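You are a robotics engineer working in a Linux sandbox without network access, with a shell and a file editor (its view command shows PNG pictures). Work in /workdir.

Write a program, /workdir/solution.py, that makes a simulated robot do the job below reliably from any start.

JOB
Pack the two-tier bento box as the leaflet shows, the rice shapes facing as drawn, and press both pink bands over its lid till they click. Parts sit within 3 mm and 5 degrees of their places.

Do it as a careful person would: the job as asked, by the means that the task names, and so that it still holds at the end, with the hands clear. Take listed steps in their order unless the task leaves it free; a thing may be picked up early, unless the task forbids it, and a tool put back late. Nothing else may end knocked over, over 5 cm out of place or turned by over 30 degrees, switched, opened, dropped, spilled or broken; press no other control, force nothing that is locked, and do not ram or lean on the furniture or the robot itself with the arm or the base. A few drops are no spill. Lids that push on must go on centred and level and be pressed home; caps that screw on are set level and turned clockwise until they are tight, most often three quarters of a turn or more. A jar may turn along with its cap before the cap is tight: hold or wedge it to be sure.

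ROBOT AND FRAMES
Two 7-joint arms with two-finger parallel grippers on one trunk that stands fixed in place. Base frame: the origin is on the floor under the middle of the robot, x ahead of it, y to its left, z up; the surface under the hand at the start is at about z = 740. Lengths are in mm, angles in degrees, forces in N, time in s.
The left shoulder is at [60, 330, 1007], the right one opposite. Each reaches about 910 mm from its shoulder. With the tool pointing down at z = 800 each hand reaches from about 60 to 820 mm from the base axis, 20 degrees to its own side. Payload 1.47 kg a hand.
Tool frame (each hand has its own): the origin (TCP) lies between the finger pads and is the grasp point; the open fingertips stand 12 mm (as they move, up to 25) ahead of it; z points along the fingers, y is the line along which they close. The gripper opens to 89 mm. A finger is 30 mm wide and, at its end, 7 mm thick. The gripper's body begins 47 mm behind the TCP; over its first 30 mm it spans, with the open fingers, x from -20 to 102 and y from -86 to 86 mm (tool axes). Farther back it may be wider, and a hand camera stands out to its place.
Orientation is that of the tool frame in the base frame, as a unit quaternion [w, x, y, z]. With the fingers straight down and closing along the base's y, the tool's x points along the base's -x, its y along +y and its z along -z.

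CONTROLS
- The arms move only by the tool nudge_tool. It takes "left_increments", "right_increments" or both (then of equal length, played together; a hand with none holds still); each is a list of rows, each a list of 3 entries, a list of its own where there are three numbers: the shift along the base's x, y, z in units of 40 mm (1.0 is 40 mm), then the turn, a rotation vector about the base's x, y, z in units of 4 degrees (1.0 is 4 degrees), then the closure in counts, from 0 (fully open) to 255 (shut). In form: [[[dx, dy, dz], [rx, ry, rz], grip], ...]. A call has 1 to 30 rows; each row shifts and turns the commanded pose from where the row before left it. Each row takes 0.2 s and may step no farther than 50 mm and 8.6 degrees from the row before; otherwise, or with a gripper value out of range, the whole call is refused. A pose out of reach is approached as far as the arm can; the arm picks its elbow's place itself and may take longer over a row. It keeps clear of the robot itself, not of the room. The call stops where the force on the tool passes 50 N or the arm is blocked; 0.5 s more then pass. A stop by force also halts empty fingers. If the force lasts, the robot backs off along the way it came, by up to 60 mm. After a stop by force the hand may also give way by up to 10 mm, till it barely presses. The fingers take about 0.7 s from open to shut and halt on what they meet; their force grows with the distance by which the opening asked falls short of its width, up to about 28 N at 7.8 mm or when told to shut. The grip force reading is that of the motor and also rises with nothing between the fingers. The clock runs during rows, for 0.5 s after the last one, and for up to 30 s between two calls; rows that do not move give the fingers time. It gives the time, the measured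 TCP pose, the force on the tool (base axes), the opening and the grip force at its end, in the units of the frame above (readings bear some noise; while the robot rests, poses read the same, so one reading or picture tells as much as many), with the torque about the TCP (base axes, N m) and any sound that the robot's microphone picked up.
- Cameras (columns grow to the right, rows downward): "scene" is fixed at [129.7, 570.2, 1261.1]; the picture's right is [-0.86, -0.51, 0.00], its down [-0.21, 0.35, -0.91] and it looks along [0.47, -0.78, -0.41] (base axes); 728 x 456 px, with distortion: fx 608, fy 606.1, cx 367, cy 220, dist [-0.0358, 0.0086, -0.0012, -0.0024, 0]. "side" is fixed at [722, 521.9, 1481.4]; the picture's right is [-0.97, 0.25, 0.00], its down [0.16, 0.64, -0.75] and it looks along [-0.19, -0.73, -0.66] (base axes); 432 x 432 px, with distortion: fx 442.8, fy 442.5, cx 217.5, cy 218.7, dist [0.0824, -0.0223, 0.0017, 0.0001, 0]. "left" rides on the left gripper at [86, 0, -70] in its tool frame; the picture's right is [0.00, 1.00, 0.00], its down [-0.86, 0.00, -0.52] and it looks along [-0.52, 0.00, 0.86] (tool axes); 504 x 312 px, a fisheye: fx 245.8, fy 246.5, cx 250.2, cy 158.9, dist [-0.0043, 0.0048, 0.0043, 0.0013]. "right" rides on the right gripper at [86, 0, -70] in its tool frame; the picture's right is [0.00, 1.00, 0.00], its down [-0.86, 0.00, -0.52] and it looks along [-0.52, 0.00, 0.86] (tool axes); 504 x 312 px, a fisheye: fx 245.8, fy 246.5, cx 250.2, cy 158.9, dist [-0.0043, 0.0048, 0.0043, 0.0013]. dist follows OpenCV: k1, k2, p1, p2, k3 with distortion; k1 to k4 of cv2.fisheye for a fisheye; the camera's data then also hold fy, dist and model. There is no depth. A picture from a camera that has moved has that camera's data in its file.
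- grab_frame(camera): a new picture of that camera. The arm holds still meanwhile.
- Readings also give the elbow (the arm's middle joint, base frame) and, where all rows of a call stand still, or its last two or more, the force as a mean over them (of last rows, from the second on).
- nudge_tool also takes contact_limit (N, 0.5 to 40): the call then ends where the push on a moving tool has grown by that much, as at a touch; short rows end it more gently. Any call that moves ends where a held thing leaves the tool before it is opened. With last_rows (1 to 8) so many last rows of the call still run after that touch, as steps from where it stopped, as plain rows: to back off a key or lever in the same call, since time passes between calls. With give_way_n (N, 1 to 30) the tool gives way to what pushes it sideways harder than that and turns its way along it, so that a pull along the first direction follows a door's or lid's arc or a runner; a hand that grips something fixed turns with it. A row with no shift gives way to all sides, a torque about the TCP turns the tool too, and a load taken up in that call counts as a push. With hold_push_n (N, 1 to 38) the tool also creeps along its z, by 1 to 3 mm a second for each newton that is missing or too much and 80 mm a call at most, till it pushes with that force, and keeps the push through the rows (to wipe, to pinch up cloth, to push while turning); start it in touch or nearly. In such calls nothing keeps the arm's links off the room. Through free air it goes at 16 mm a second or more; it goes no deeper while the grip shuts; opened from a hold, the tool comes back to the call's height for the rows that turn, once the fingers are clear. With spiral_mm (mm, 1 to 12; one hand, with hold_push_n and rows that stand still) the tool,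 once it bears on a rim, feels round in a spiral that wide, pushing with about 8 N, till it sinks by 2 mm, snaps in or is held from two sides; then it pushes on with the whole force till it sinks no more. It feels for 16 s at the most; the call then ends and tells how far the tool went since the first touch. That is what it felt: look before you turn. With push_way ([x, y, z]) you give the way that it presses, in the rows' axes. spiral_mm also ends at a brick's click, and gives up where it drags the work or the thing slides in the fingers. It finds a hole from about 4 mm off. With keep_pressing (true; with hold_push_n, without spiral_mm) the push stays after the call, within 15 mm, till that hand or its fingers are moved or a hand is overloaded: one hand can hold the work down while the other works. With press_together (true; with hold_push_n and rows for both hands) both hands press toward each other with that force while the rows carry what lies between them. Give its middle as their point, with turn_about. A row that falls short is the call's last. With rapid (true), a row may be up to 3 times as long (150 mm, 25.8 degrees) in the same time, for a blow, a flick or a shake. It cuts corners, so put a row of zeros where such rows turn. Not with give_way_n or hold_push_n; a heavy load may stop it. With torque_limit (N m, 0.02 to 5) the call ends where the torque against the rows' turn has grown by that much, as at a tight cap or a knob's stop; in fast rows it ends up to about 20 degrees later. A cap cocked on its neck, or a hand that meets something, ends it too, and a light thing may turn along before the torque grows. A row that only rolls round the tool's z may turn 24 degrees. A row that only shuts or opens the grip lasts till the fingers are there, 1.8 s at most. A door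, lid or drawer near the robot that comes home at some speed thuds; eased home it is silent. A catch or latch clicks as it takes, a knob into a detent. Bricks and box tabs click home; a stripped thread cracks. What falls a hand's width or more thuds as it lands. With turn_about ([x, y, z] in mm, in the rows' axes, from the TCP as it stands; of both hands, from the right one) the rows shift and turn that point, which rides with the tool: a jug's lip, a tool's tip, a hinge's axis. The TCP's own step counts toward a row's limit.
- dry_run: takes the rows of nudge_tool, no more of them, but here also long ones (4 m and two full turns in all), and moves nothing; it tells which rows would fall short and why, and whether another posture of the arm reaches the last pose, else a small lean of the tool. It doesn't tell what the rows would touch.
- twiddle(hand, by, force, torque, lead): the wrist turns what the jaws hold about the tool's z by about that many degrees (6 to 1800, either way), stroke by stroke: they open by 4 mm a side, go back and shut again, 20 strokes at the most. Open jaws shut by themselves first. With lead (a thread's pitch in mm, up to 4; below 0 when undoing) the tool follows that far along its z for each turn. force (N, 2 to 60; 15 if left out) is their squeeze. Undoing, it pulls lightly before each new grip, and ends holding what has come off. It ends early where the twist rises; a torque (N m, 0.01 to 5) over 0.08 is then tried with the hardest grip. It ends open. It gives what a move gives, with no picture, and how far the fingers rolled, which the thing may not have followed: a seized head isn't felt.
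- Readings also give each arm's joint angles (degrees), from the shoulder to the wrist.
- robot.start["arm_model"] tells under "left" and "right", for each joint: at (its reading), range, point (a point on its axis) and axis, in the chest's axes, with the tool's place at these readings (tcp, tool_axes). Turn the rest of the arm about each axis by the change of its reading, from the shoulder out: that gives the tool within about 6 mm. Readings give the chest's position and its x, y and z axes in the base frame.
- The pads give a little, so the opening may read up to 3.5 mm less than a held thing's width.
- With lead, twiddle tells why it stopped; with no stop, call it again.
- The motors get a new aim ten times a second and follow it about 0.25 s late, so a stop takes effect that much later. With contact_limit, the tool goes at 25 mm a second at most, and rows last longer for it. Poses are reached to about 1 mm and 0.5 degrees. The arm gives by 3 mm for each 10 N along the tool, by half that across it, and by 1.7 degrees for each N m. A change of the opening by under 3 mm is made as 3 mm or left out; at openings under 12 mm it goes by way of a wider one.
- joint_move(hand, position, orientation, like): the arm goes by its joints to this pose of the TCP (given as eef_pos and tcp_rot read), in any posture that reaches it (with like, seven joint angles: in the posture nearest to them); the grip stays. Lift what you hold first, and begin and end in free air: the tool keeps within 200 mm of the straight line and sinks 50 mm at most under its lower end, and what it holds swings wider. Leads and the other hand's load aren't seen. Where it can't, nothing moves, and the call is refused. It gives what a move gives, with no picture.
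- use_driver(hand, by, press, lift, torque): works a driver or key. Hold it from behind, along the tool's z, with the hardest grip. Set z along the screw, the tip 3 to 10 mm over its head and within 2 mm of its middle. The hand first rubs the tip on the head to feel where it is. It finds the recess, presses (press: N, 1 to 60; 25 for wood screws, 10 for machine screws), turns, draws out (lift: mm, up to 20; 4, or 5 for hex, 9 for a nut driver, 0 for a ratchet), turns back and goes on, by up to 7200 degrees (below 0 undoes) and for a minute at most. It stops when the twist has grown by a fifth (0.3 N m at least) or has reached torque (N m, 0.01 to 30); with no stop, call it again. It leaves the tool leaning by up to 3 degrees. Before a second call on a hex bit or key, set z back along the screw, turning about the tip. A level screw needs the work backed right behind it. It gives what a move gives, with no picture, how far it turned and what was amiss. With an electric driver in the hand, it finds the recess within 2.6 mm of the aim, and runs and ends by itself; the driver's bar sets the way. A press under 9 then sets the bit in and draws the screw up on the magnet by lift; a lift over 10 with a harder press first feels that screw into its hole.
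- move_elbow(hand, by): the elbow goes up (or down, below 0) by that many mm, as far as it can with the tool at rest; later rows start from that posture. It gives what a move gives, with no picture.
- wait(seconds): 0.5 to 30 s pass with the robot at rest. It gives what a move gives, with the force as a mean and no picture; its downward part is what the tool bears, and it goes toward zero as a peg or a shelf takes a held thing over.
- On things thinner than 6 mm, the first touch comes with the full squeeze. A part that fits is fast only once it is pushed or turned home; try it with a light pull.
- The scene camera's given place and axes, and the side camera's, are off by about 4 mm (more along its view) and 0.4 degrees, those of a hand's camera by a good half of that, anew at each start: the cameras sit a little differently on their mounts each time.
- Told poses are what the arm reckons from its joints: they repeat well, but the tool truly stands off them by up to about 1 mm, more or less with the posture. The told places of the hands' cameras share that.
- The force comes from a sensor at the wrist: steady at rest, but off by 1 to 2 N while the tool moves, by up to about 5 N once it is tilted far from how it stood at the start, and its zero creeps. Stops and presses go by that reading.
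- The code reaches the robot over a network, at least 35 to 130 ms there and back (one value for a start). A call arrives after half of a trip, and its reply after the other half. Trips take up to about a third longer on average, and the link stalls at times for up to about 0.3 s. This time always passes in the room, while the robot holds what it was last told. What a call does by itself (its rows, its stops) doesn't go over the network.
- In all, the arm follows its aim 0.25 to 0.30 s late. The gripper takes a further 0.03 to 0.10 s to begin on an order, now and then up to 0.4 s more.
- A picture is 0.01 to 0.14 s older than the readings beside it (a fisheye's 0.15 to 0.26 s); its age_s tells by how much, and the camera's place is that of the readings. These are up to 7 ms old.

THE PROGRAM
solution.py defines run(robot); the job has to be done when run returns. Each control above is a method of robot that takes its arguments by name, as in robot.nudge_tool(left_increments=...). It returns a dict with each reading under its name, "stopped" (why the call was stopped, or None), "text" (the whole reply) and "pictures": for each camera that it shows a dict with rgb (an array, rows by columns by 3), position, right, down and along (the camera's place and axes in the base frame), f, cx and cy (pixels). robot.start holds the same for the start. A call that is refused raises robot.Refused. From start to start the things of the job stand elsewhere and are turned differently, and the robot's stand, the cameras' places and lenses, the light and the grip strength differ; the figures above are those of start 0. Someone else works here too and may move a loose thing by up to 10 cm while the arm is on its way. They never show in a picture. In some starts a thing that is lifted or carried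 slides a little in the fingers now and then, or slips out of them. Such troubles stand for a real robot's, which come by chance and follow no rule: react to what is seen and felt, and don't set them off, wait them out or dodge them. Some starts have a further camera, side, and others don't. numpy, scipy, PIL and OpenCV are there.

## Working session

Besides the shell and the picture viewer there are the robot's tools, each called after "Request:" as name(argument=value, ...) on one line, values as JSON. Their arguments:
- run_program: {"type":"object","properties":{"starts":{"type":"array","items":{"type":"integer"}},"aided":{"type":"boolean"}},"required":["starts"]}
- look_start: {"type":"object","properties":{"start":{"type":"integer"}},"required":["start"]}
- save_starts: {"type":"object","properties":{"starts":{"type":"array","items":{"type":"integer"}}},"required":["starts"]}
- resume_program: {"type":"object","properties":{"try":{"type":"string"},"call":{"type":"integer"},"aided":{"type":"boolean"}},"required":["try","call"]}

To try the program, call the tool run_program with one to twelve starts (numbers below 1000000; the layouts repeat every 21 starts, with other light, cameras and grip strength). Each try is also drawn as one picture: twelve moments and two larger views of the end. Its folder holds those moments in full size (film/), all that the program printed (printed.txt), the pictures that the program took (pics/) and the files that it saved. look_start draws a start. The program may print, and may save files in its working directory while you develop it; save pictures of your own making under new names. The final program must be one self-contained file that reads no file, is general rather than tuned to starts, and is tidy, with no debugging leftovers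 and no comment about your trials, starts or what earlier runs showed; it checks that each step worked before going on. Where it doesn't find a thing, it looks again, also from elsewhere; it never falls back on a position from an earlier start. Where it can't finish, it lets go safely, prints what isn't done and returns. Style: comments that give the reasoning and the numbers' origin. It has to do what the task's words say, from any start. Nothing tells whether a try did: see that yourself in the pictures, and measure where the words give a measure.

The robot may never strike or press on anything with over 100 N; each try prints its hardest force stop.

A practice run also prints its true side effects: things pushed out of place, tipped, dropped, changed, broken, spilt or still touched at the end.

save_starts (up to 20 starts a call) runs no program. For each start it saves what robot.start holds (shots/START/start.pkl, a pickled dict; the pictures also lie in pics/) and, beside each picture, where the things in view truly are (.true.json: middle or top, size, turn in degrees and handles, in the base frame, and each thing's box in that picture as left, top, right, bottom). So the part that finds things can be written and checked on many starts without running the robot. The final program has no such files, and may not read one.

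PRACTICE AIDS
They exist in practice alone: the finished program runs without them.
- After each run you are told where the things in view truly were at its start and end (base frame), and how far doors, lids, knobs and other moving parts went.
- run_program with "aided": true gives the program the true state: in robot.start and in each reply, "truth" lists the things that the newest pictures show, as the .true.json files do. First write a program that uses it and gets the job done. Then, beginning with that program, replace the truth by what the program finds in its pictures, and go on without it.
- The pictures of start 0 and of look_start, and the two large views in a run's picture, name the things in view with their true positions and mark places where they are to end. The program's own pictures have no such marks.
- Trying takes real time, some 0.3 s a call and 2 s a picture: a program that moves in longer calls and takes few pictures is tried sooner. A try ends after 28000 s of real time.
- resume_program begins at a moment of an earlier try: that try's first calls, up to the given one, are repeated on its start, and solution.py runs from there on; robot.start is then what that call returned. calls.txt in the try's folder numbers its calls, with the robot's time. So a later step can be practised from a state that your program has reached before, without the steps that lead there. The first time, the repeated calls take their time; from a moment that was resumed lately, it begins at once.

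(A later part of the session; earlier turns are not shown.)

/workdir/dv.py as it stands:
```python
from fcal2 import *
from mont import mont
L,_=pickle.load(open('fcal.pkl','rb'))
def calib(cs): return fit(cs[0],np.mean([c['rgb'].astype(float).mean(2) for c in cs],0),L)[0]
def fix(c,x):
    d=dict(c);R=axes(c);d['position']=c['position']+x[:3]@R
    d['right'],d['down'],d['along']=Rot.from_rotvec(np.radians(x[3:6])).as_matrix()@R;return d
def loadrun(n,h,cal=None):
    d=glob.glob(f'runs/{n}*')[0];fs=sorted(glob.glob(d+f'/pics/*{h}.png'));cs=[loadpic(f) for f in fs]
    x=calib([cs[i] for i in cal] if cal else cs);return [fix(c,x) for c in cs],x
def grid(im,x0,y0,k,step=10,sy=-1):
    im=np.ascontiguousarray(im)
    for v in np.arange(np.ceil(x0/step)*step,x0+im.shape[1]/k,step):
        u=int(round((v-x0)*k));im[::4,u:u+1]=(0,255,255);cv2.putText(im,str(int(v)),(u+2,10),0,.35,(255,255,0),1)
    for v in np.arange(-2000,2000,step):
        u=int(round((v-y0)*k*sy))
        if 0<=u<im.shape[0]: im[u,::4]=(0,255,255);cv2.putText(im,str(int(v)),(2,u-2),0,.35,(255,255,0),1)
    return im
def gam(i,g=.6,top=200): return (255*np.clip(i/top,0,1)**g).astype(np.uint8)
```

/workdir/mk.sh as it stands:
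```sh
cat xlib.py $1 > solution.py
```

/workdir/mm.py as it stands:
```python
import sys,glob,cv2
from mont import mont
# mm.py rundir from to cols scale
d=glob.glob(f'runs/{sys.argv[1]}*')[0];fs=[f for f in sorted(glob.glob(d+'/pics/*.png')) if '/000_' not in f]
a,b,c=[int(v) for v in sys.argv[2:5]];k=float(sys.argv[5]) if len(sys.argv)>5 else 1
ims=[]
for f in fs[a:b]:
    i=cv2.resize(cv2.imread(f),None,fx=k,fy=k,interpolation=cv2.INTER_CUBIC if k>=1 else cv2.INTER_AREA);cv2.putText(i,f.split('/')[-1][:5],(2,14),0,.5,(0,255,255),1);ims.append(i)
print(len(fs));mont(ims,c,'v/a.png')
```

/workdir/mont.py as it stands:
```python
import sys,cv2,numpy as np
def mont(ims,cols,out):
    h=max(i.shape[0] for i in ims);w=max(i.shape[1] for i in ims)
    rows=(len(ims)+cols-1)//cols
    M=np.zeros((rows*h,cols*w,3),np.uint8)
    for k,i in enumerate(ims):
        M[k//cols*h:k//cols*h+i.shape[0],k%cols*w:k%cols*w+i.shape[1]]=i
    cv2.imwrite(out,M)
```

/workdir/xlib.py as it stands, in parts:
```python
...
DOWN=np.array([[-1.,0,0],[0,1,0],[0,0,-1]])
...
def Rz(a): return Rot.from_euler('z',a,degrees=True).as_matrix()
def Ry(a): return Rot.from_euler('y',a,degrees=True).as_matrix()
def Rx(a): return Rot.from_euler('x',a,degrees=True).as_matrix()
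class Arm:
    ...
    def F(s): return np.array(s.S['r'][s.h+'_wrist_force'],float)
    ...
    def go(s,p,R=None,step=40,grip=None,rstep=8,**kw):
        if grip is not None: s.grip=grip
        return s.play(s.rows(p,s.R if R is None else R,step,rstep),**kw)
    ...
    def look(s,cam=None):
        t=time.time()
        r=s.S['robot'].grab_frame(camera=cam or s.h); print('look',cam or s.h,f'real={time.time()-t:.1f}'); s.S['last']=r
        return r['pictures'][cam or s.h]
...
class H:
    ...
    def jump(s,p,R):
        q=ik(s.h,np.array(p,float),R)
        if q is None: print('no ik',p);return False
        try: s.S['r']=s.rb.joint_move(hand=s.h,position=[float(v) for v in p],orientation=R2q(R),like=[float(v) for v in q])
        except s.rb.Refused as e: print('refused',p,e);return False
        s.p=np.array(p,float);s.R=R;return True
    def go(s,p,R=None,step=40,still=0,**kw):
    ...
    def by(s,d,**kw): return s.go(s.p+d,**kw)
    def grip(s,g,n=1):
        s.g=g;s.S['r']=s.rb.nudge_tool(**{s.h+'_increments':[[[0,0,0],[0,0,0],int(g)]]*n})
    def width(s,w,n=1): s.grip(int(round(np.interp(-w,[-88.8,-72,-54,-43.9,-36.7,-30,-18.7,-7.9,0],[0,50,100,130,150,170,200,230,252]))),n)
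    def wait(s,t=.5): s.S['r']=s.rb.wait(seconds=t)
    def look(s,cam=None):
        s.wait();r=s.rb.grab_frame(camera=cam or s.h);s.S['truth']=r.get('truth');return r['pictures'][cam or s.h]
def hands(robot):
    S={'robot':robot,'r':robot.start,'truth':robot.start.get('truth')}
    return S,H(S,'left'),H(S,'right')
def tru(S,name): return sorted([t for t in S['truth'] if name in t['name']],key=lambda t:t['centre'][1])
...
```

```bash
cd /workdir; head -32 runs/013_start12/printed.txt | cut -c1-230; python mm.py 013 0 30 5 .75
```

```text
off left [ 85.3   0.8 -69.4] [ 85.4   0.6 -69.2]
grip l t=12.4 p=[619.9, 145.1, 794.0] F=[-0.2, -0.1, -0.2] T=[0.0, -0.04, 0.0] w=4.1 gf=25.4  
lift l t=13.8 p=[619.7, 145.2, 819.5] F=[-0.3, 0.1, -0.3] T=[-0.02, -0.03, -0.01] w=4.1 gf=26.1  
off left [ 85.2   0.6 -69.2] [ 85.6   0.4 -69.1]
   [([620.0, 25.0, 764.0], -90.0, 0, [748.0, 781.0]), ([620.0, 65.0, 764.0], -90.0, 0, [748.0, 781.0]), ([620.0, 105.0, 764.0], -90.0, 0, [748.0, 781.0]), ([620.0, 145.0, 850.0], -90.0, 0, [833.0, 866.0])]
off left [ 85.3   0.9 -69.2] [ 86.    0.7 -69.6]
in l t=24.1 p=[493.4, 35.6, 789.6] F=[-0.4, -0.6, 0.4] T=[0.13, -0.06, 0.0] w=4.1 gf=26.2 stopped in row 10 (left hand): the force on the tool changed by as much as was asked; the commanded pose now lies on the row's line, as far 
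   [([620.0, 25.0, 764.0], -90.0, 0, [748.0, 781.0]), ([493.0, 35.0, 761.0], 180.0, 0, [744.0, 777.0]), ([620.0, 65.0, 764.0], -90.0, 0, [748.0, 781.0]), ([620.0, 105.0, 764.0], -90.0, 0, [748.0, 781.0])]
   [([465.0, 35.0, 763.0], 180.0, 0, [740.0, 785.0])]
   [([620.0, 25.0, 764.0], -90.0, 0, [748.0, 781.0]), ([493.0, 35.0, 760.0], 180.0, 0, [744.0, 777.0]), ([620.0, 65.0, 764.0], -90.0, 0, [748.0, 781.0]), ([620.0, 105.0, 764.0], -90.0, 0, [748.0, 781.0])]
off left [ 85.1   0.6 -69.3] [ 85.6  -0.1 -69.6]
grip l t=35.5 p=[620.0, 104.6, 793.9] F=[-0.2, 0.0, 0.2] T=[-0.02, -0.07, 0.0] w=4.1 gf=25.9  
lift l t=36.9 p=[620.0, 105.0, 818.3] F=[-0.3, -0.4, 0.0] T=[0.05, -0.05, 0.0] w=4.1 gf=26.1  
off left [ 85.4   0.3 -69.1] [ 85.3   0.2 -68.8]
   [([620.0, 25.0, 764.0], -90.0, 0, [748.0, 781.0]), ([493.0, 35.0, 760.0], 180.0, 0, [744.0, 777.0]), ([620.0, 65.0, 764.0], -90.0, 0, [748.0, 781.0]), ([620.0, 105.0, 849.0], -90.0, 0, [833.0, 866.0])]
off left [ 85.3   0.7 -69.3] [ 86.3   0.2 -69.2]
in l t=47.2 p=[438.0, 35.8, 790.2] F=[-0.1, -0.5, 0.2] T=[0.01, -0.04, -0.01] w=4.1 gf=25.1 stopped in row 10 (left hand): the force on the tool changed by as much as was asked; the commanded pose now lies on the row's line, as fa
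   [([620.0, 25.0, 764.0], -90.0, 0, [748.0, 781.0]), ([494.0, 35.0, 760.0], 180.0, 0, [744.0, 777.0]), ([438.0, 36.0, 760.0], 180.0, 0, [744.0, 777.0]), ([620.0, 65.0, 764.0], -90.0, 0, [748.0, 781.0])]
   [([466.0, 35.0, 763.0], 180.0, 0, [740.0, 785.0])]
   [([620.0, 25.0, 764.0], -90.0, 0, [748.0, 781.0]), ([494.0, 35.0, 760.0], 180.0, 0, [744.0, 777.0]), ([438.0, 36.0, 760.0], 180.0, 0, [744.0, 777.0]), ([620.0, 65.0, 764.0], -90.0, 0, [748.0, 781.0])]
off right [ 86.   -0.4 -69.9] [ 85.9  -0.6 -70.1]
grip r t=62.4 p=[706.7, -217.6, 771.4] F=[0.4, 0.3, 0.8] T=[-0.03, 0.04, 0.0] w=35.5 gf=27.5  
lift r t=63.8 p=[706.6, -218.0, 795.9] F=[0.3, 0.2, -0.2] T=[-0.03, 0.04, 0.0] w=34.9 gf=27.3  
   [([605.0, -377.0, 762.0], 109.0, 0, [749.0, 775.0]), ([561.0, -265.0, 762.0], -113.0, 0, [749.0, 776.0]), ([707.0, -218.0, 778.0], 57.0, 0, [764.0, 791.0])]
in r t=74.7 p=[521.6, 36.6, 775.5] F=[0.0, 0.2, 0.2] T=[-0.02, -0.01, 0.01] w=34.9 gf=27.8 stopped in row 5 (right hand): the force on the tool changed by as much as was asked; the commanded pose now lies on the row's line, as far
   [([605.0, -377.0, 762.0], 109.0, 0, [749.0, 775.0]), ([561.0, -265.0, 762.0], -113.0, 0, [749.0, 776.0]), ([521.0, 37.0, 757.0], 180.0, 0, [744.0, 771.0])]
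off right [ 85.9  -0.2 -70. ] [ 85.3   0.2 -70.3]
grip r t=87.6 p=[560.6, -264.7, 779.9] F=[0.3, 0.2, 0.4] T=[-0.02, 0.04, 0.0] w=38.8 gf=8.0  
lift r t=89.0 p=[560.7, -264.9, 804.9] F=[0.4, 0.3, -0.6] T=[-0.03, 0.06, 0.01] w=38.8 gf=8.4  
   [([605.0, -377.0, 762.0], 109.0, 0, [749.0, 775.0]), ([561.0, -265.0, 787.0], -113.0, 0, [774.0, 800.0]), ([521.0, 37.0, 757.0], 180.0, 0, [744.0, 771.0])]
in r t=100.1 p=[407.0, 35.9, 774.9] F=[0.4, -0.1, 0.3] T=[0.01, 0.02, 0.0] w=38.8 gf=7.4 stopped in row 5 (right hand): the force on the tool changed by as much as was asked; the commanded pose now lies on the row's line, as far a
   [([605.0, -377.0, 762.0], 109.0, 0, [749.0, 775.0]), ([407.0, 36.0, 757.0], -180.0, 0, [744.0, 771.0]), ([521.0, 37.0, 757.0], 180.0, 0, [744.0, 771.0])]
25
```

View /workdir/v/a.png

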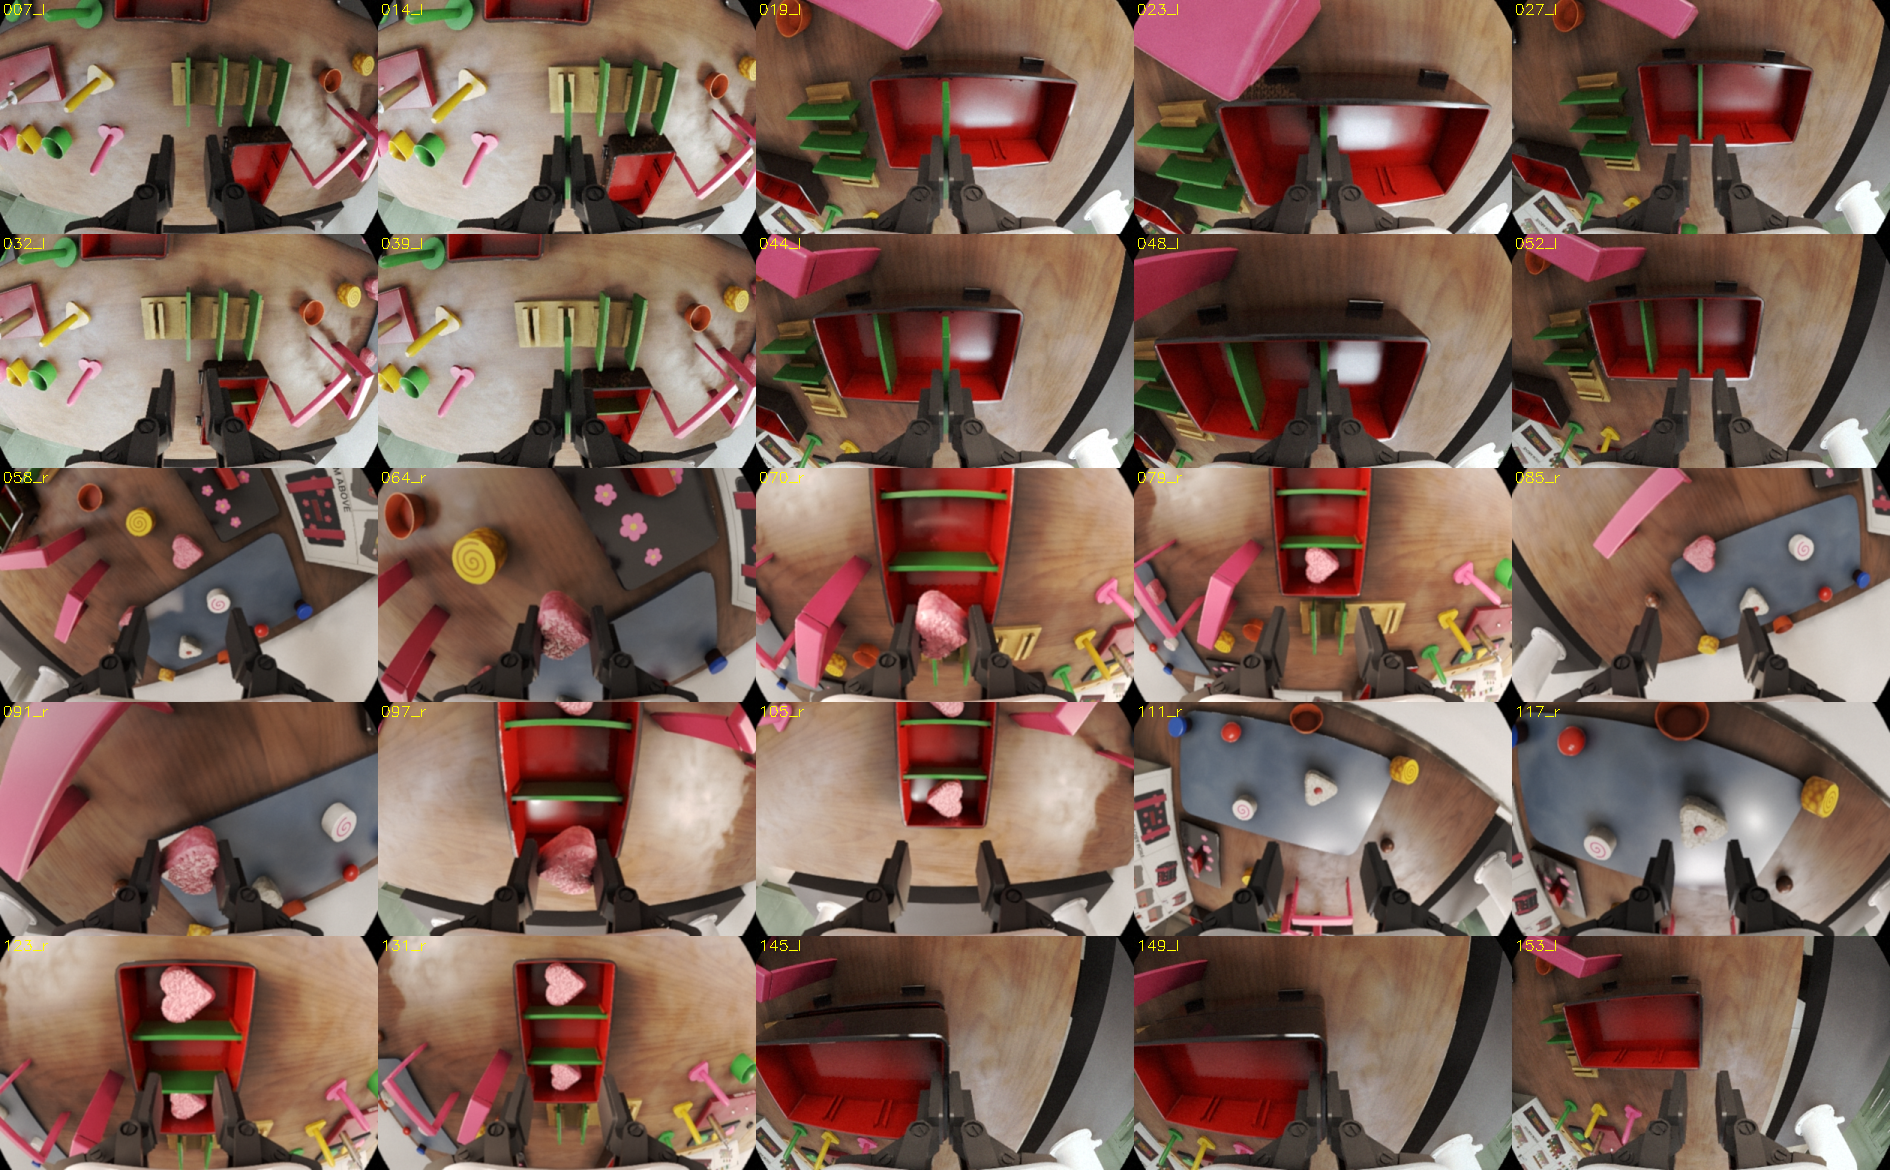

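```bash
cd /workdir
cat > t.py <<'E'
from dv import *
C,x=loadrun('010_start12','right',range(1,10));print(x)
np.set_printoptions(precision=1,suppress=True)
print(onz(C[5],[342,47],775),onz(C[5],[413,136],779))
for a,b in(((101,92),(318,38)),((114,79),(332,26)),((203,128),(404,97)),((193,146),(391,106)),((122,196),(298,162)),((127,212),(301,179)),((203,188),(383,158))): print(tri([(C[3],a),(C[2],b)]))
ims=[]
for f,b in(('012_start12/pics/061_left',(270,50,480,290)),('012_start12/pics/067_left',(180,70,390,310)),('012_start12/pics/073_left',(60,60,270,300)),('006_start0/pics/060_right',(140,50,350,290)),('013_start12/pics/070_right',(0,70,210,310)),('012_start12/pics/013_left',(294,0,504,240))):
    i=cv2.imread(f'runs/{f}.png')[b[1]:b[3],b[0]:b[2]];ims.append(cv2.resize(i,None,fx=3,fy=3,interpolation=cv2.INTER_CUBIC))
mont(ims,3,'v/a.png')
E
python t.py
```

```text
[-0.13202963  0.46941893 -3.74916432 -0.01873908 -0.06800331  0.18268854]
[ 698.4 -308.7  775. ] [ 820.4 -408.7  779. ]
[492.4 -52.7 833.4]
[507.2 -41.  828.4]
[596.  -98.2 835.8]
[ 583.6 -114.1  834.2]
[ 483.  -183.5  835.1]
[ 487.3 -201.8  842.9]
[ 588.3 -173.9  833.3]
```

View /workdir/v/a.png

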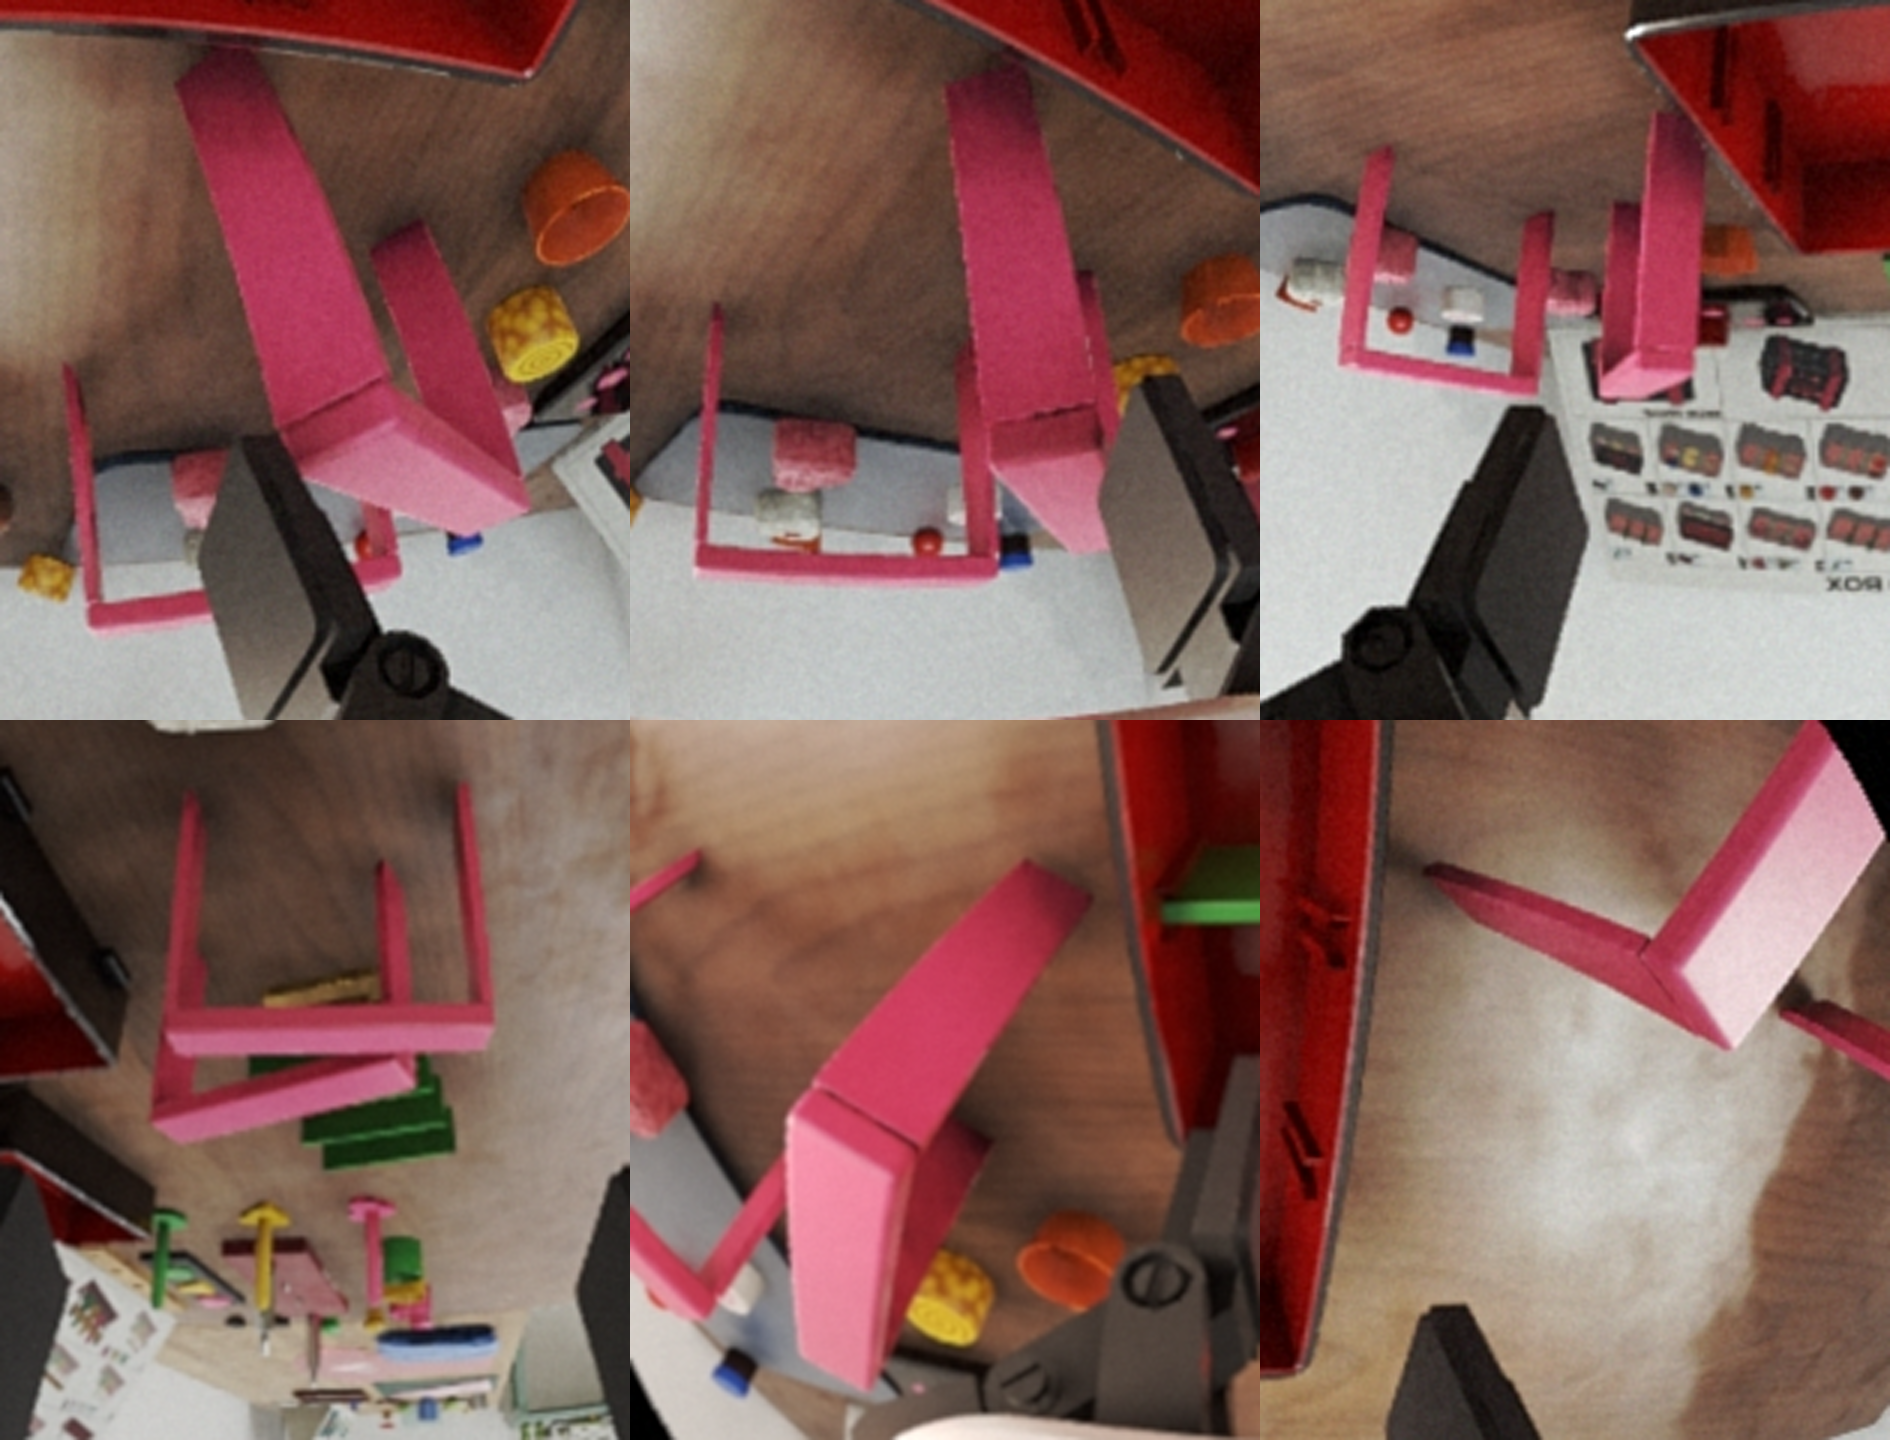

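```bash
cd /workdir; cat > e9.py <<'E'
def near(S,name,p):
    t=min(tru(S,name),key=lambda t:np.hypot(t['centre'][0]-p[0],t['centre'][1]-p[1]));return t['centre'],t['yaw'],t['tilt'],t['foot_top_z'][0]
def run(robot):
    S,l,r=hands(robot)
    r.go([400,-300,1040]);r.jump([320,-300,1000],Rz(270)@DOWN)
    l.jump([464,36,900],Rz(180)@DOWN);l.grip(255)
    l.go([464,36,830]);
    for d in(3,6,9,12,16,20,25,30,36,39):
        l.go([464,66,785+24-d]);l.go([464,77,785+24-d],step=4);l.look();print(d,l.mp,near(S,'bento box',(464,36)));l.by([0,-10,0])
    l.by([0,0,120]);l.jump([320,380,1000],Rz(270)@DOWN)
    def st(t): print(t,r.mp,r.w,S['r']['right_grasp_force'],r.F,S['r']['stopped'] or '')
    def drop(name,p,z,size,hs,R=Rz(270)@DOWN):
        r.jump([p[0],p[1],930],R);r.width(size+12)
        for h in hs:
            r.go([p[0],p[1],z+23.5]);r.width(size-2.5);st(name);r.by([0,0,30],step=10);r.look();print('   up',near(S,name,p));r.by([0,0,h-30],step=10);r.wait();r.width(size+2,2);r.look();c=near(S,name,p);print('   drop',h,c);r.width(size+12)
            if name!='naruto':p=c[0]
        r.go([p[0],p[1],930]);return p
    drop('roll',(678,-147),766-8,36,(0,6,12))
    p=drop('cup',(641,-74),760-6,39,(0,27,27),Rz(180)@DOWN)
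    for tilt in(0,12):
        R=Rz(180)@Rx(tilt)@DOWN
        tip=np.array([p[0],p[1]-13,760-8.])
        r.jump([p[0],p[1]-13,930],R);r.width(18);r.go(tip-24*R[:,2]+[0,0,30]);r.go(tip-24*R[:,2],step=10);r.width(7);st('pinch');r.by([0,0,30],step=10);r.look();print('   up',near(S,'cup',p));r.by([0,0,-22],step=10);r.wait();r.width(16,2);r.by([0,0,30],step=10);r.look();c=near(S,'cup',p);print('   drop',c);p=c[0];r.go([p[0],p[1],930])
    drop('meatball',(460,-312),740+9,27,(0,9,9))
    r.jump([698,-309,930],Rz(270)@DOWN);r.width(50);r.go([698,-309,860]);r.look();r.go([698,-309,749+12+23])
    for w in(36,33,30,27,24,0): r.width(w);st('naruto')
    r.width(50);r.by([0,0,100])
E
sh mk.sh e9.py
```

```text
(no output)
```

Request:
run_program(starts=[12], aided=true)

```text
start 12: the program ran to its end; ended at 240 s after 209 calls; force stops 2, the hardest at 50 N; side effects: bento fishcake broken; bento cup0 is still touched; picture: runs/014_start12/film.png
truly, at the start (base frame, mm): bento box middle [464.0, 36.0, 762.0], turned -180.0 degrees; upper bento tier middle [789.0, 164.0, 766.0], turned 175.0 degrees; bento lid middle [801.0, -148.0, 760.0], turned -91.0 degrees; green divider middle [620.0, 145.0, 764.0], turned -90.0 degrees; green divider middle [620.0, 105.0, 764.0], turned -90.0 degrees; green divider middle [620.0, 65.0, 764.0], turned -90.0 degrees; green divider middle [620.0, 25.0, 764.0], turned -90.0 degrees; heart onigiri middle [561.0, -265.0, 762.0], turned -113.0 degrees; heart onigiri middle [707.0, -218.0, 753.0], turned 57.0 degrees; triangle onigiri middle [605.0, -377.0, 762.0], turned 109.0 degrees; orange food cup middle [641.0, -74.0, 750.0], turned 65.0 degrees; omelette roll middle [678.0, -147.0, 753.0],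 turned -118.0 degrees; orange food cup middle [652.0, -454.0, 755.0], turned -92.0 degrees; omelette roll middle [506.0, -441.0, 758.0], turned -163.0 degrees; cherry tomato middle [744.0, -416.0, 761.0], turned -71.0 degrees; meatball middle [460.0, -312.0, 752.0], turned 158.0 degrees
truly, at the end (base frame, mm): bento box middle [464.0, 47.0, 763.0], turned 180.0 degrees; upper bento tier middle [789.0, 164.0, 766.0], turned 175.0 degrees; bento lid middle [801.0, -148.0, 760.0], turned -91.0 degrees; green divider middle [620.0, 145.0, 764.0], turned -90.0 degrees; green divider middle [620.0, 105.0, 764.0], turned -90.0 degrees; green divider middle [620.0, 65.0, 764.0], turned -90.0 degrees; green divider middle [620.0, 25.0, 764.0], turned -90.0 degrees; heart onigiri middle [561.0, -265.0, 762.0], turned -113.0 degrees; heart onigiri middle [707.0, -218.0, 753.0], turned 57.0 degrees; triangle onigiri middle [605.0, -377.0, 762.0], turned 109.0 degrees; orange food cup middle [667.0, -309.0, 861.0], turned 161.0 degrees; omelette roll middle [678.0, -147.0, 753.0], turned -121.0 degrees; orange food cup middle [652.0, -455.0, 755.0], turned -92.0 degrees; omelette roll middle [506.0, -441.0, 758.0], turned -163.0 degrees; cherry tomato middle [744.0, -416.0, 761.0], turned -71.0 degrees; meatball middle [479.0, -313.0, 752.0], turned 161.0 degrees
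76.5 800.4] ([464.0, 46.0, 763.0], 180.0, 0, 740.0)
12 [464.1  77.5 797.1] ([464.0, 47.0, 763.0], 180.0, 0, 740.0)
16 [463.8  77.2 793.3] ([464.0, 47.0, 763.0], 180.0, 0, 740.0)
20 [463.8  77.5 789. ] ([464.0, 47.0, 763.0], 180.0, 0, 740.0)
25 [464.3  77.3 783.8] ([464.0, 47.0, 763.0], 180.0, 0, 740.0)
30 [464.4  77.9 778.7] ([464.0, 47.0, 763.0], 180.0, 0, 740.0)
36 [464.1  77.9 772.9] ([464.0, 47.0, 763.0], 180.0, 0, 740.0)
39 [464.3  77.9 770.3] ([464.0, 47.0, 763.0], 180.0, 0, 740.0)
roll [ 677.5 -147.   781.2] 33.7 1.9 [0.3 0.1 0.4] 
   up ([678.0, -147.0, 783.0], -118.0, 1, 770.0)
   drop 0 ([678.0, -147.0, 753.0], -118.0, 0, 740.0)
roll [ 677.7 -146.7  781.8] 33.2 2.4 [0.1 0.3 0.5] 
   up ([678.0, -147.0, 783.0], -118.0, 0, 770.0)
   drop 6 ([678.0, -147.0, 753.0], -119.0, 0, 740.0)
roll [ 677.7 -147.   781.7] 33.7 2.0 [0.2 0.2 0.7] 
   up ([678.0, -147.0, 783.0], -119.0, 0, 770.0)
   drop 12 ([678.0, -147.0, 753.0], -121.0, 0, 740.0)
cup [641.  -73.8 777.4] 38.8 17.8 [ 0.2 -0.1  0.6] 
   up ([641.0, -74.0, 780.0], 65.0, 0, 770.0)
   drop 0 ([641.0, -74.0, 750.0], 65.0, 0, 740.0)
cup [640.6 -73.8 777.4] 38.8 17.6 [0.2 0.  0.4] 
   up ([641.0, -74.0, 780.0], 65.0, 0, 770.0)
   drop 27 ([641.0, -77.0, 750.0], 66.0, 0, 740.0)
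cup [640.5 -77.2 777.7] 38.4 17.5 [ 0.3 -0.1  0.1] 
   up ([642.0, -77.0, 780.0], 66.0, 0, 770.0)
   drop 27 ([642.0, -77.0, 750.0], 68.0, 0, 740.0)
pinch [642.1 -89.7 777.8] 12.1 16.3 [-1.4 -0.9  4. ] 
   up ([642.0, -78.0, 779.0], 69.0, 8, 765.0)
   drop ([642.0, -76.0, 750.0], 71.0, 0, 740.0)
pinch [642.5 -84.1 778.3] 13.3 16.4 [ 0.  -0.3  4.2] 
   up ([642.0, -76.0, 779.0], 72.0, 6, 766.0)
   drop ([642.0, -74.0, 786.0], 72.0, 6, 773.0)
meatball [ 463.1 -311.7  788.3] 25.7 2.1 [1.5 0.8 5.5] 
   up ([468.0, -313.0, 752.0], 162.0, 0, 740.0)
   drop 0 ([469.0, -313.0, 752.0], 162.0, 0, 740.0)
meatball [ 466.8 -312.6  776.5] 33.2 21.1 [-0.4 -0.4  2.7] 
   up ([471.0, -313.0, 782.0], 163.0, 4, 768.0)
   drop 9 ([472.0, -314.0, 761.0], 163.0, 4, 747.0)
meatball [ 473.6 -313.8  775.1] 33.2 23.0 [-0.5 -0.2  5.7] 
   up ([477.0, -314.0, 779.0], 163.0, 1, 767.0)
   drop 9 ([477.0, -314.0, 759.0], 163.0, 2, 746.0)
naruto [ 699.3 -308.8  787.2] 39.3 8.1 [1.3 0.2 2.8] 
naruto [ 699.3 -309.   787.6] 37.2 10.5 [1.1 0.3 3.1] 
naruto [ 699.2 -308.9  787.4] 34.3 11.6 [1.1 0.4 4.3] 
naruto [ 698.8 -309.1  787.2] 32.5 11.4 [1.2 0.4 3.6] 
naruto [ 698.9 -309.1  787.3] 30.4 15.4 [0.1 0.1 4.1] 
naruto [ 698.4 -308.3  787.6] 24.0 27.8 [0.5 0.6 4.6]
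```

```bash
cd /workdir; head -4 runs/014_start12/printed.txt | cut -c1-230; python mm.py 014 22 42 5 .75
```

```text
3 [464.1  76.9 806.1] ([464.0, 40.0, 763.0], -180.0, 0, 740.0)
6 [464.4  76.8 802.7] ([464.0, 40.0, 763.0], -180.0, 0, 740.0)
9 [463.9  76.5 800.4] ([464.0, 46.0, 763.0], 180.0, 0, 740.0)
12 [464.1  77.5 797.1] ([464.0, 47.0, 763.0], 180.0, 0, 740.0)
33
```

View /workdir/v/a.png

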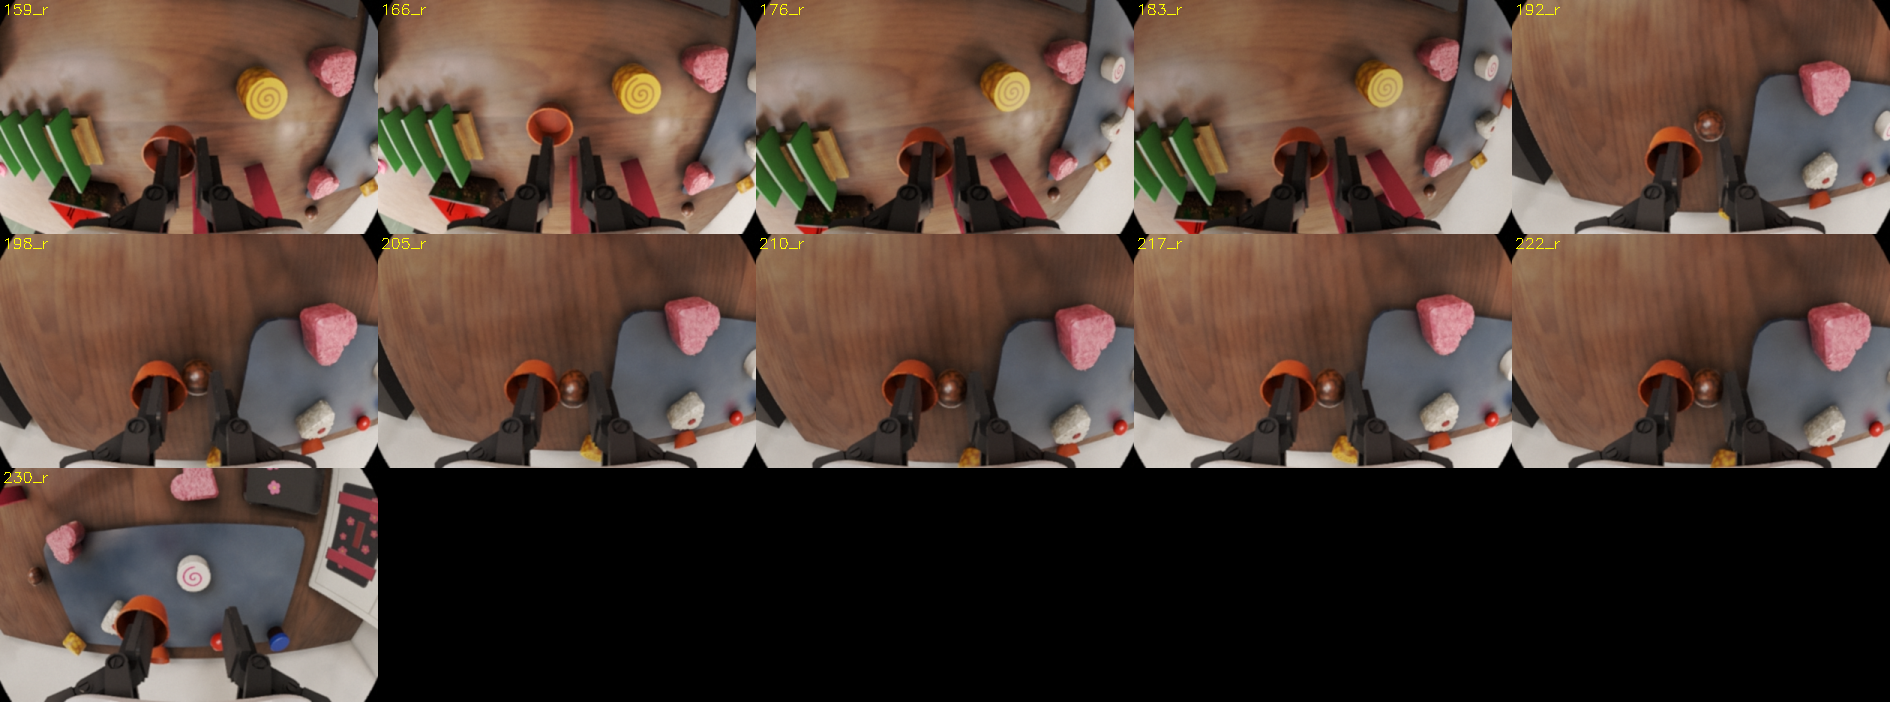

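```bash
cd /workdir
cat > e10.py <<'E'
import cv2
def near(S,name,p):
    t=min(tru(S,name),key=lambda t:np.hypot(t['centre'][0]-p[0],t['centre'][1]-p[1]));return t['centre'],t['yaw'],t['tilt']
def run(robot):
    S,l,r=hands(robot)
    r.go([400,-300,1040]);l.jump([320,380,1000],Rz(270)@DOWN)
    def drop(name,p,z,size,h,opens,R=Rz(270)@DOWN,sq=2.5):
        r.jump([p[0],p[1],930],R);r.width(size+12);o=[]
        for op in opens:
            r.go([p[0],p[1],z+23.7]);r.width(size-sq);a=(r.w,S['r']['right_grasp_force']);r.by([0,0,h],step=10);r.look();c0=near(S,name,p);r.width(size+op,2);r.look();c=near(S,name,p);r.width(size+12)
            o.append((op,a,int(c0[0][2]),c0[2],int(c[0][0]-c0[0][0]),int(c[0][1]-c0[0][1]),c[2]))
            p=c[0]
        print(name,str(o).replace(' ',''))
        r.go([p[0],p[1],930]);return p
    drop('cup',(641,-74),760-4,39,25,(2,2,2,2,6,6,6,6,15,15,15,15),Rz(180)@DOWN)
    drop('meatball',(460,-312),740+9,27,23,(2,2,2,6,6,6,15,15,15))
    drop('roll',(678,-147),766-5,35.5,12,(2,2,6,6))
    drop('tomato',(744,-416),749+9,27,23,(2,2,2,6,6,6,15,15,15))
    r.jump([698,-309,930],Rz(270)@DOWN);r.width(50);r.go([698,-309,860]);r.look();r.go([698,-309,749+10+23])
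    for w in(36,33,30,27): r.width(w);print(w,r.w,S['r']['right_grasp_force'])
    r.width(50);r.by([0,0,100])
E
sh mk.sh e10.py
```

```text
(no output)
```

Request:
run_program(starts=[12], aided=true)

```text
start 12: the program ran to its end; ended at 312 s after 332 calls; force stops 0; side effects: none; picture: runs/015_start12/film.png
truly, at the start (base frame, mm): bento box middle [464.0, 36.0, 762.0], turned -180.0 degrees; upper bento tier middle [789.0, 164.0, 766.0], turned 175.0 degrees; bento lid middle [801.0, -148.0, 760.0], turned -91.0 degrees; green divider middle [620.0, 145.0, 764.0], turned -90.0 degrees; green divider middle [620.0, 105.0, 764.0], turned -90.0 degrees; green divider middle [620.0, 65.0, 764.0], turned -90.0 degrees; green divider middle [620.0, 25.0, 764.0], turned -90.0 degrees; heart onigiri middle [561.0, -265.0, 762.0], turned -113.0 degrees; heart onigiri middle [707.0, -218.0, 753.0], turned 57.0 degrees; triangle onigiri middle [605.0, -377.0, 762.0], turned 109.0 degrees; orange food cup middle [641.0, -74.0, 750.0], turned 65.0 degrees; omelette roll middle [678.0, -147.0, 753.0], turned -118.0 degrees; orange food cup middle [652.0, -454.0, 755.0], turned -92.0 degrees; omelette roll middle [506.0, -441.0, 758.0], turned -163.0 degrees; cherry tomato middle [744.0, -416.0, 761.0], turned -71.0 degrees; meatball middle [460.0, -312.0, 752.0], turned 158.0 degrees
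truly, at the end (base frame, mm): bento box middle [464.0, 36.0, 763.0], turned -180.0 degrees; upper bento tier middle [789.0, 164.0, 766.0], turned 175.0 degrees; bento lid middle [801.0, -148.0, 760.0], turned -91.0 degrees; green divider middle [620.0, 145.0, 764.0], turned -90.0 degrees; green divider middle [620.0, 105.0, 764.0], turned -90.0 degrees; green divider middle [620.0, 65.0, 764.0], turned -90.0 degrees; green divider middle [620.0, 25.0, 764.0], turned -90.0 degrees; heart onigiri middle [561.0, -265.0, 762.0], turned -113.0 degrees; heart onigiri middle [707.0, -218.0, 753.0], turned 57.0 degrees; triangle onigiri middle [605.0, -377.0, 762.0], turned 109.0 degrees; orange food cup middle [648.0, -68.0, 750.0], turned 77.0 degrees; omelette roll middle [677.0, -148.0, 753.0], turned -124.0 degrees; orange food cup middle [652.0, -455.0, 755.0], turned -92.0 degrees; omelette roll middle [506.0, -441.0, 758.0], turned -163.0 degrees; cherry tomato middle [723.0, -414.0, 761.0], turned -103.0 degrees; meatball middle [493.0, -186.0, 752.0], turned -141.0 degrees
cup [(2,(38.8,17.9),775,0,0,0,0),(2,(38.8,17.8),775,0,1,-3,0),(2,(38.4,17.7),775,0,0,0,0),(2,(38.1,17.3),775,0,3,-4,0),(6,(37.6,17.5),774,0,0,0,0),(6,(37.6,27.2),774,0,0,0,0),(6,(37.6,26.6),775,0,0,0,0),(6,(37.6,27.3),775,0,0,17,0),(15,(37.6,26.2),775,0,1,1,0),(15,(37.6,27.1),775,0,1,-5,0),(15,(37.6,27.1),774,0,0,0,0),(15,(37.6,27.2),775,0,1,0,0)]
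meatball [(2,(26.0,2.2),775,0,1,1,0),(2,(26.0,2.8),776,0,0,17,73),(2,(25.7,2.2),777,74,-3,111,73),(6,(26.4,4.5),776,74,16,-2,144),(6,(26.9,5.7),753,144,0,0,144),(6,(26.4,5.6),776,145,-5,-6,144),(15,(26.9,3.9),776,144,-17,17,76),(15,(25.7,2.8),776,0,0,0,0),(15,(25.7,3.1),775,0,38,-17,175)]
roll [(2,(33.2,2.3),764,0,0,0,0),(2,(33.7,2.1),765,0,0,0,0),(6,(33.2,2.5),764,0,-1,0,0),(6,(33.7,1.4),765,0,0,0,0)]
tomato [(2,(25.7,2.0),784,0,0,0,0),(2,(25.7,2.5),784,0,0,0,0),(2,(25.7,2.5),784,0,0,0,0),(6,(25.7,3.2),783,0,3,0,0),(6,(25.7,3.0),783,0,0,0,0),(6,(25.7,2.7),784,0,0,0,0),(15,(25.7,2.7),784,0,1,0,0),(15,(25.7,2.4),784,0,-24,0,107),(15,(25.7,2.3),786,144,-1,0,145)]
36 36.0 0.1
33 33.2 0.3
30 29.9 3.5
27 28.4 6.6
```

```bash
cd /workdir
cat > e11.py <<'E'
def near(S,name,p):
    t=min(tru(S,name),key=lambda t:np.hypot(t['centre'][0]-p[0],t['centre'][1]-p[1]));return t['centre'],t['yaw'],t['tilt'],t['foot_top_z'][0]
def tipz(w): return np.sqrt(55**2-(w/2-8.93)**2)-29.94
def run(robot):
    S,l,r=hands(robot)
    r.go([400,-300,1040]);l.jump([320,380,1000],Rz(270)@DOWN)
    gf=lambda:(r.w,S['r']['right_grasp_force'],r.F[2],(S['r']['stopped'] or '')[:60])
    p=np.array([641,-74.])
    for lean,dep,w,e in((45,6,23,0),(45,6,23,2),(33,6,23,0),(45,8,22,0),(33,4,24,-2)):
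        R=Rz(90)@Ry(lean)@DOWN
        side=1 if R[2,0]<0 else -1
        c=np.r_[p+[0,e],760-dep]-R@[15*side,0,tipz(20)]
        r.jump(c+[0,0,150],R);r.width(12);r.go(c+[0,0,20]);r.go(c,step=10);r.width(w);a=gf();r.by([0,0,30],step=10);r.by([30,0,0]);r.by([-30,0,0]);r.look();c0=near(S,'cup',p);b=gf();r.by([0,0,-29],step=10);r.width(14);r.by([0,0,30],step=10);r.look();c1=near(S,'cup',p)
        print(lean,dep,w,a,b,c0,c1);p=np.array(c1[0][:2]);r.by([0,0,120])
    for name,p,z in(('meatball',(460,-312),740),('tomato',(744,-416),749)):
      R=Rz(270)@DOWN;r.jump([p[0],p[1],930],R)
      for h,w in((14,23.5),(16,22),(17,21),(18,20),(17,19)):
        r.width(38);r.go([p[0],p[1],z+h+34]);r.go([p[0],p[1],z+h+tipz(24)],step=4);r.width(w);a=gf();r.by([0,0,30],step=10);r.look();c0=near(S,name,p);r.by([0,60,0]);r.by([0,-60,0]);r.wait(10);r.look();c2=near(S,name,p);b=gf();r.by([0,0,-28],step=10);r.width(w+5);r.look();c1=near(S,name,p)
        print(name[:3],h,w,a,b,c0[0][2],c0[2],c2[0][2],c2[2],c1);p=c1[0]
      r.go([p[0],p[1],930])
E
sh mk.sh e11.py
```

```text
(no output)
```

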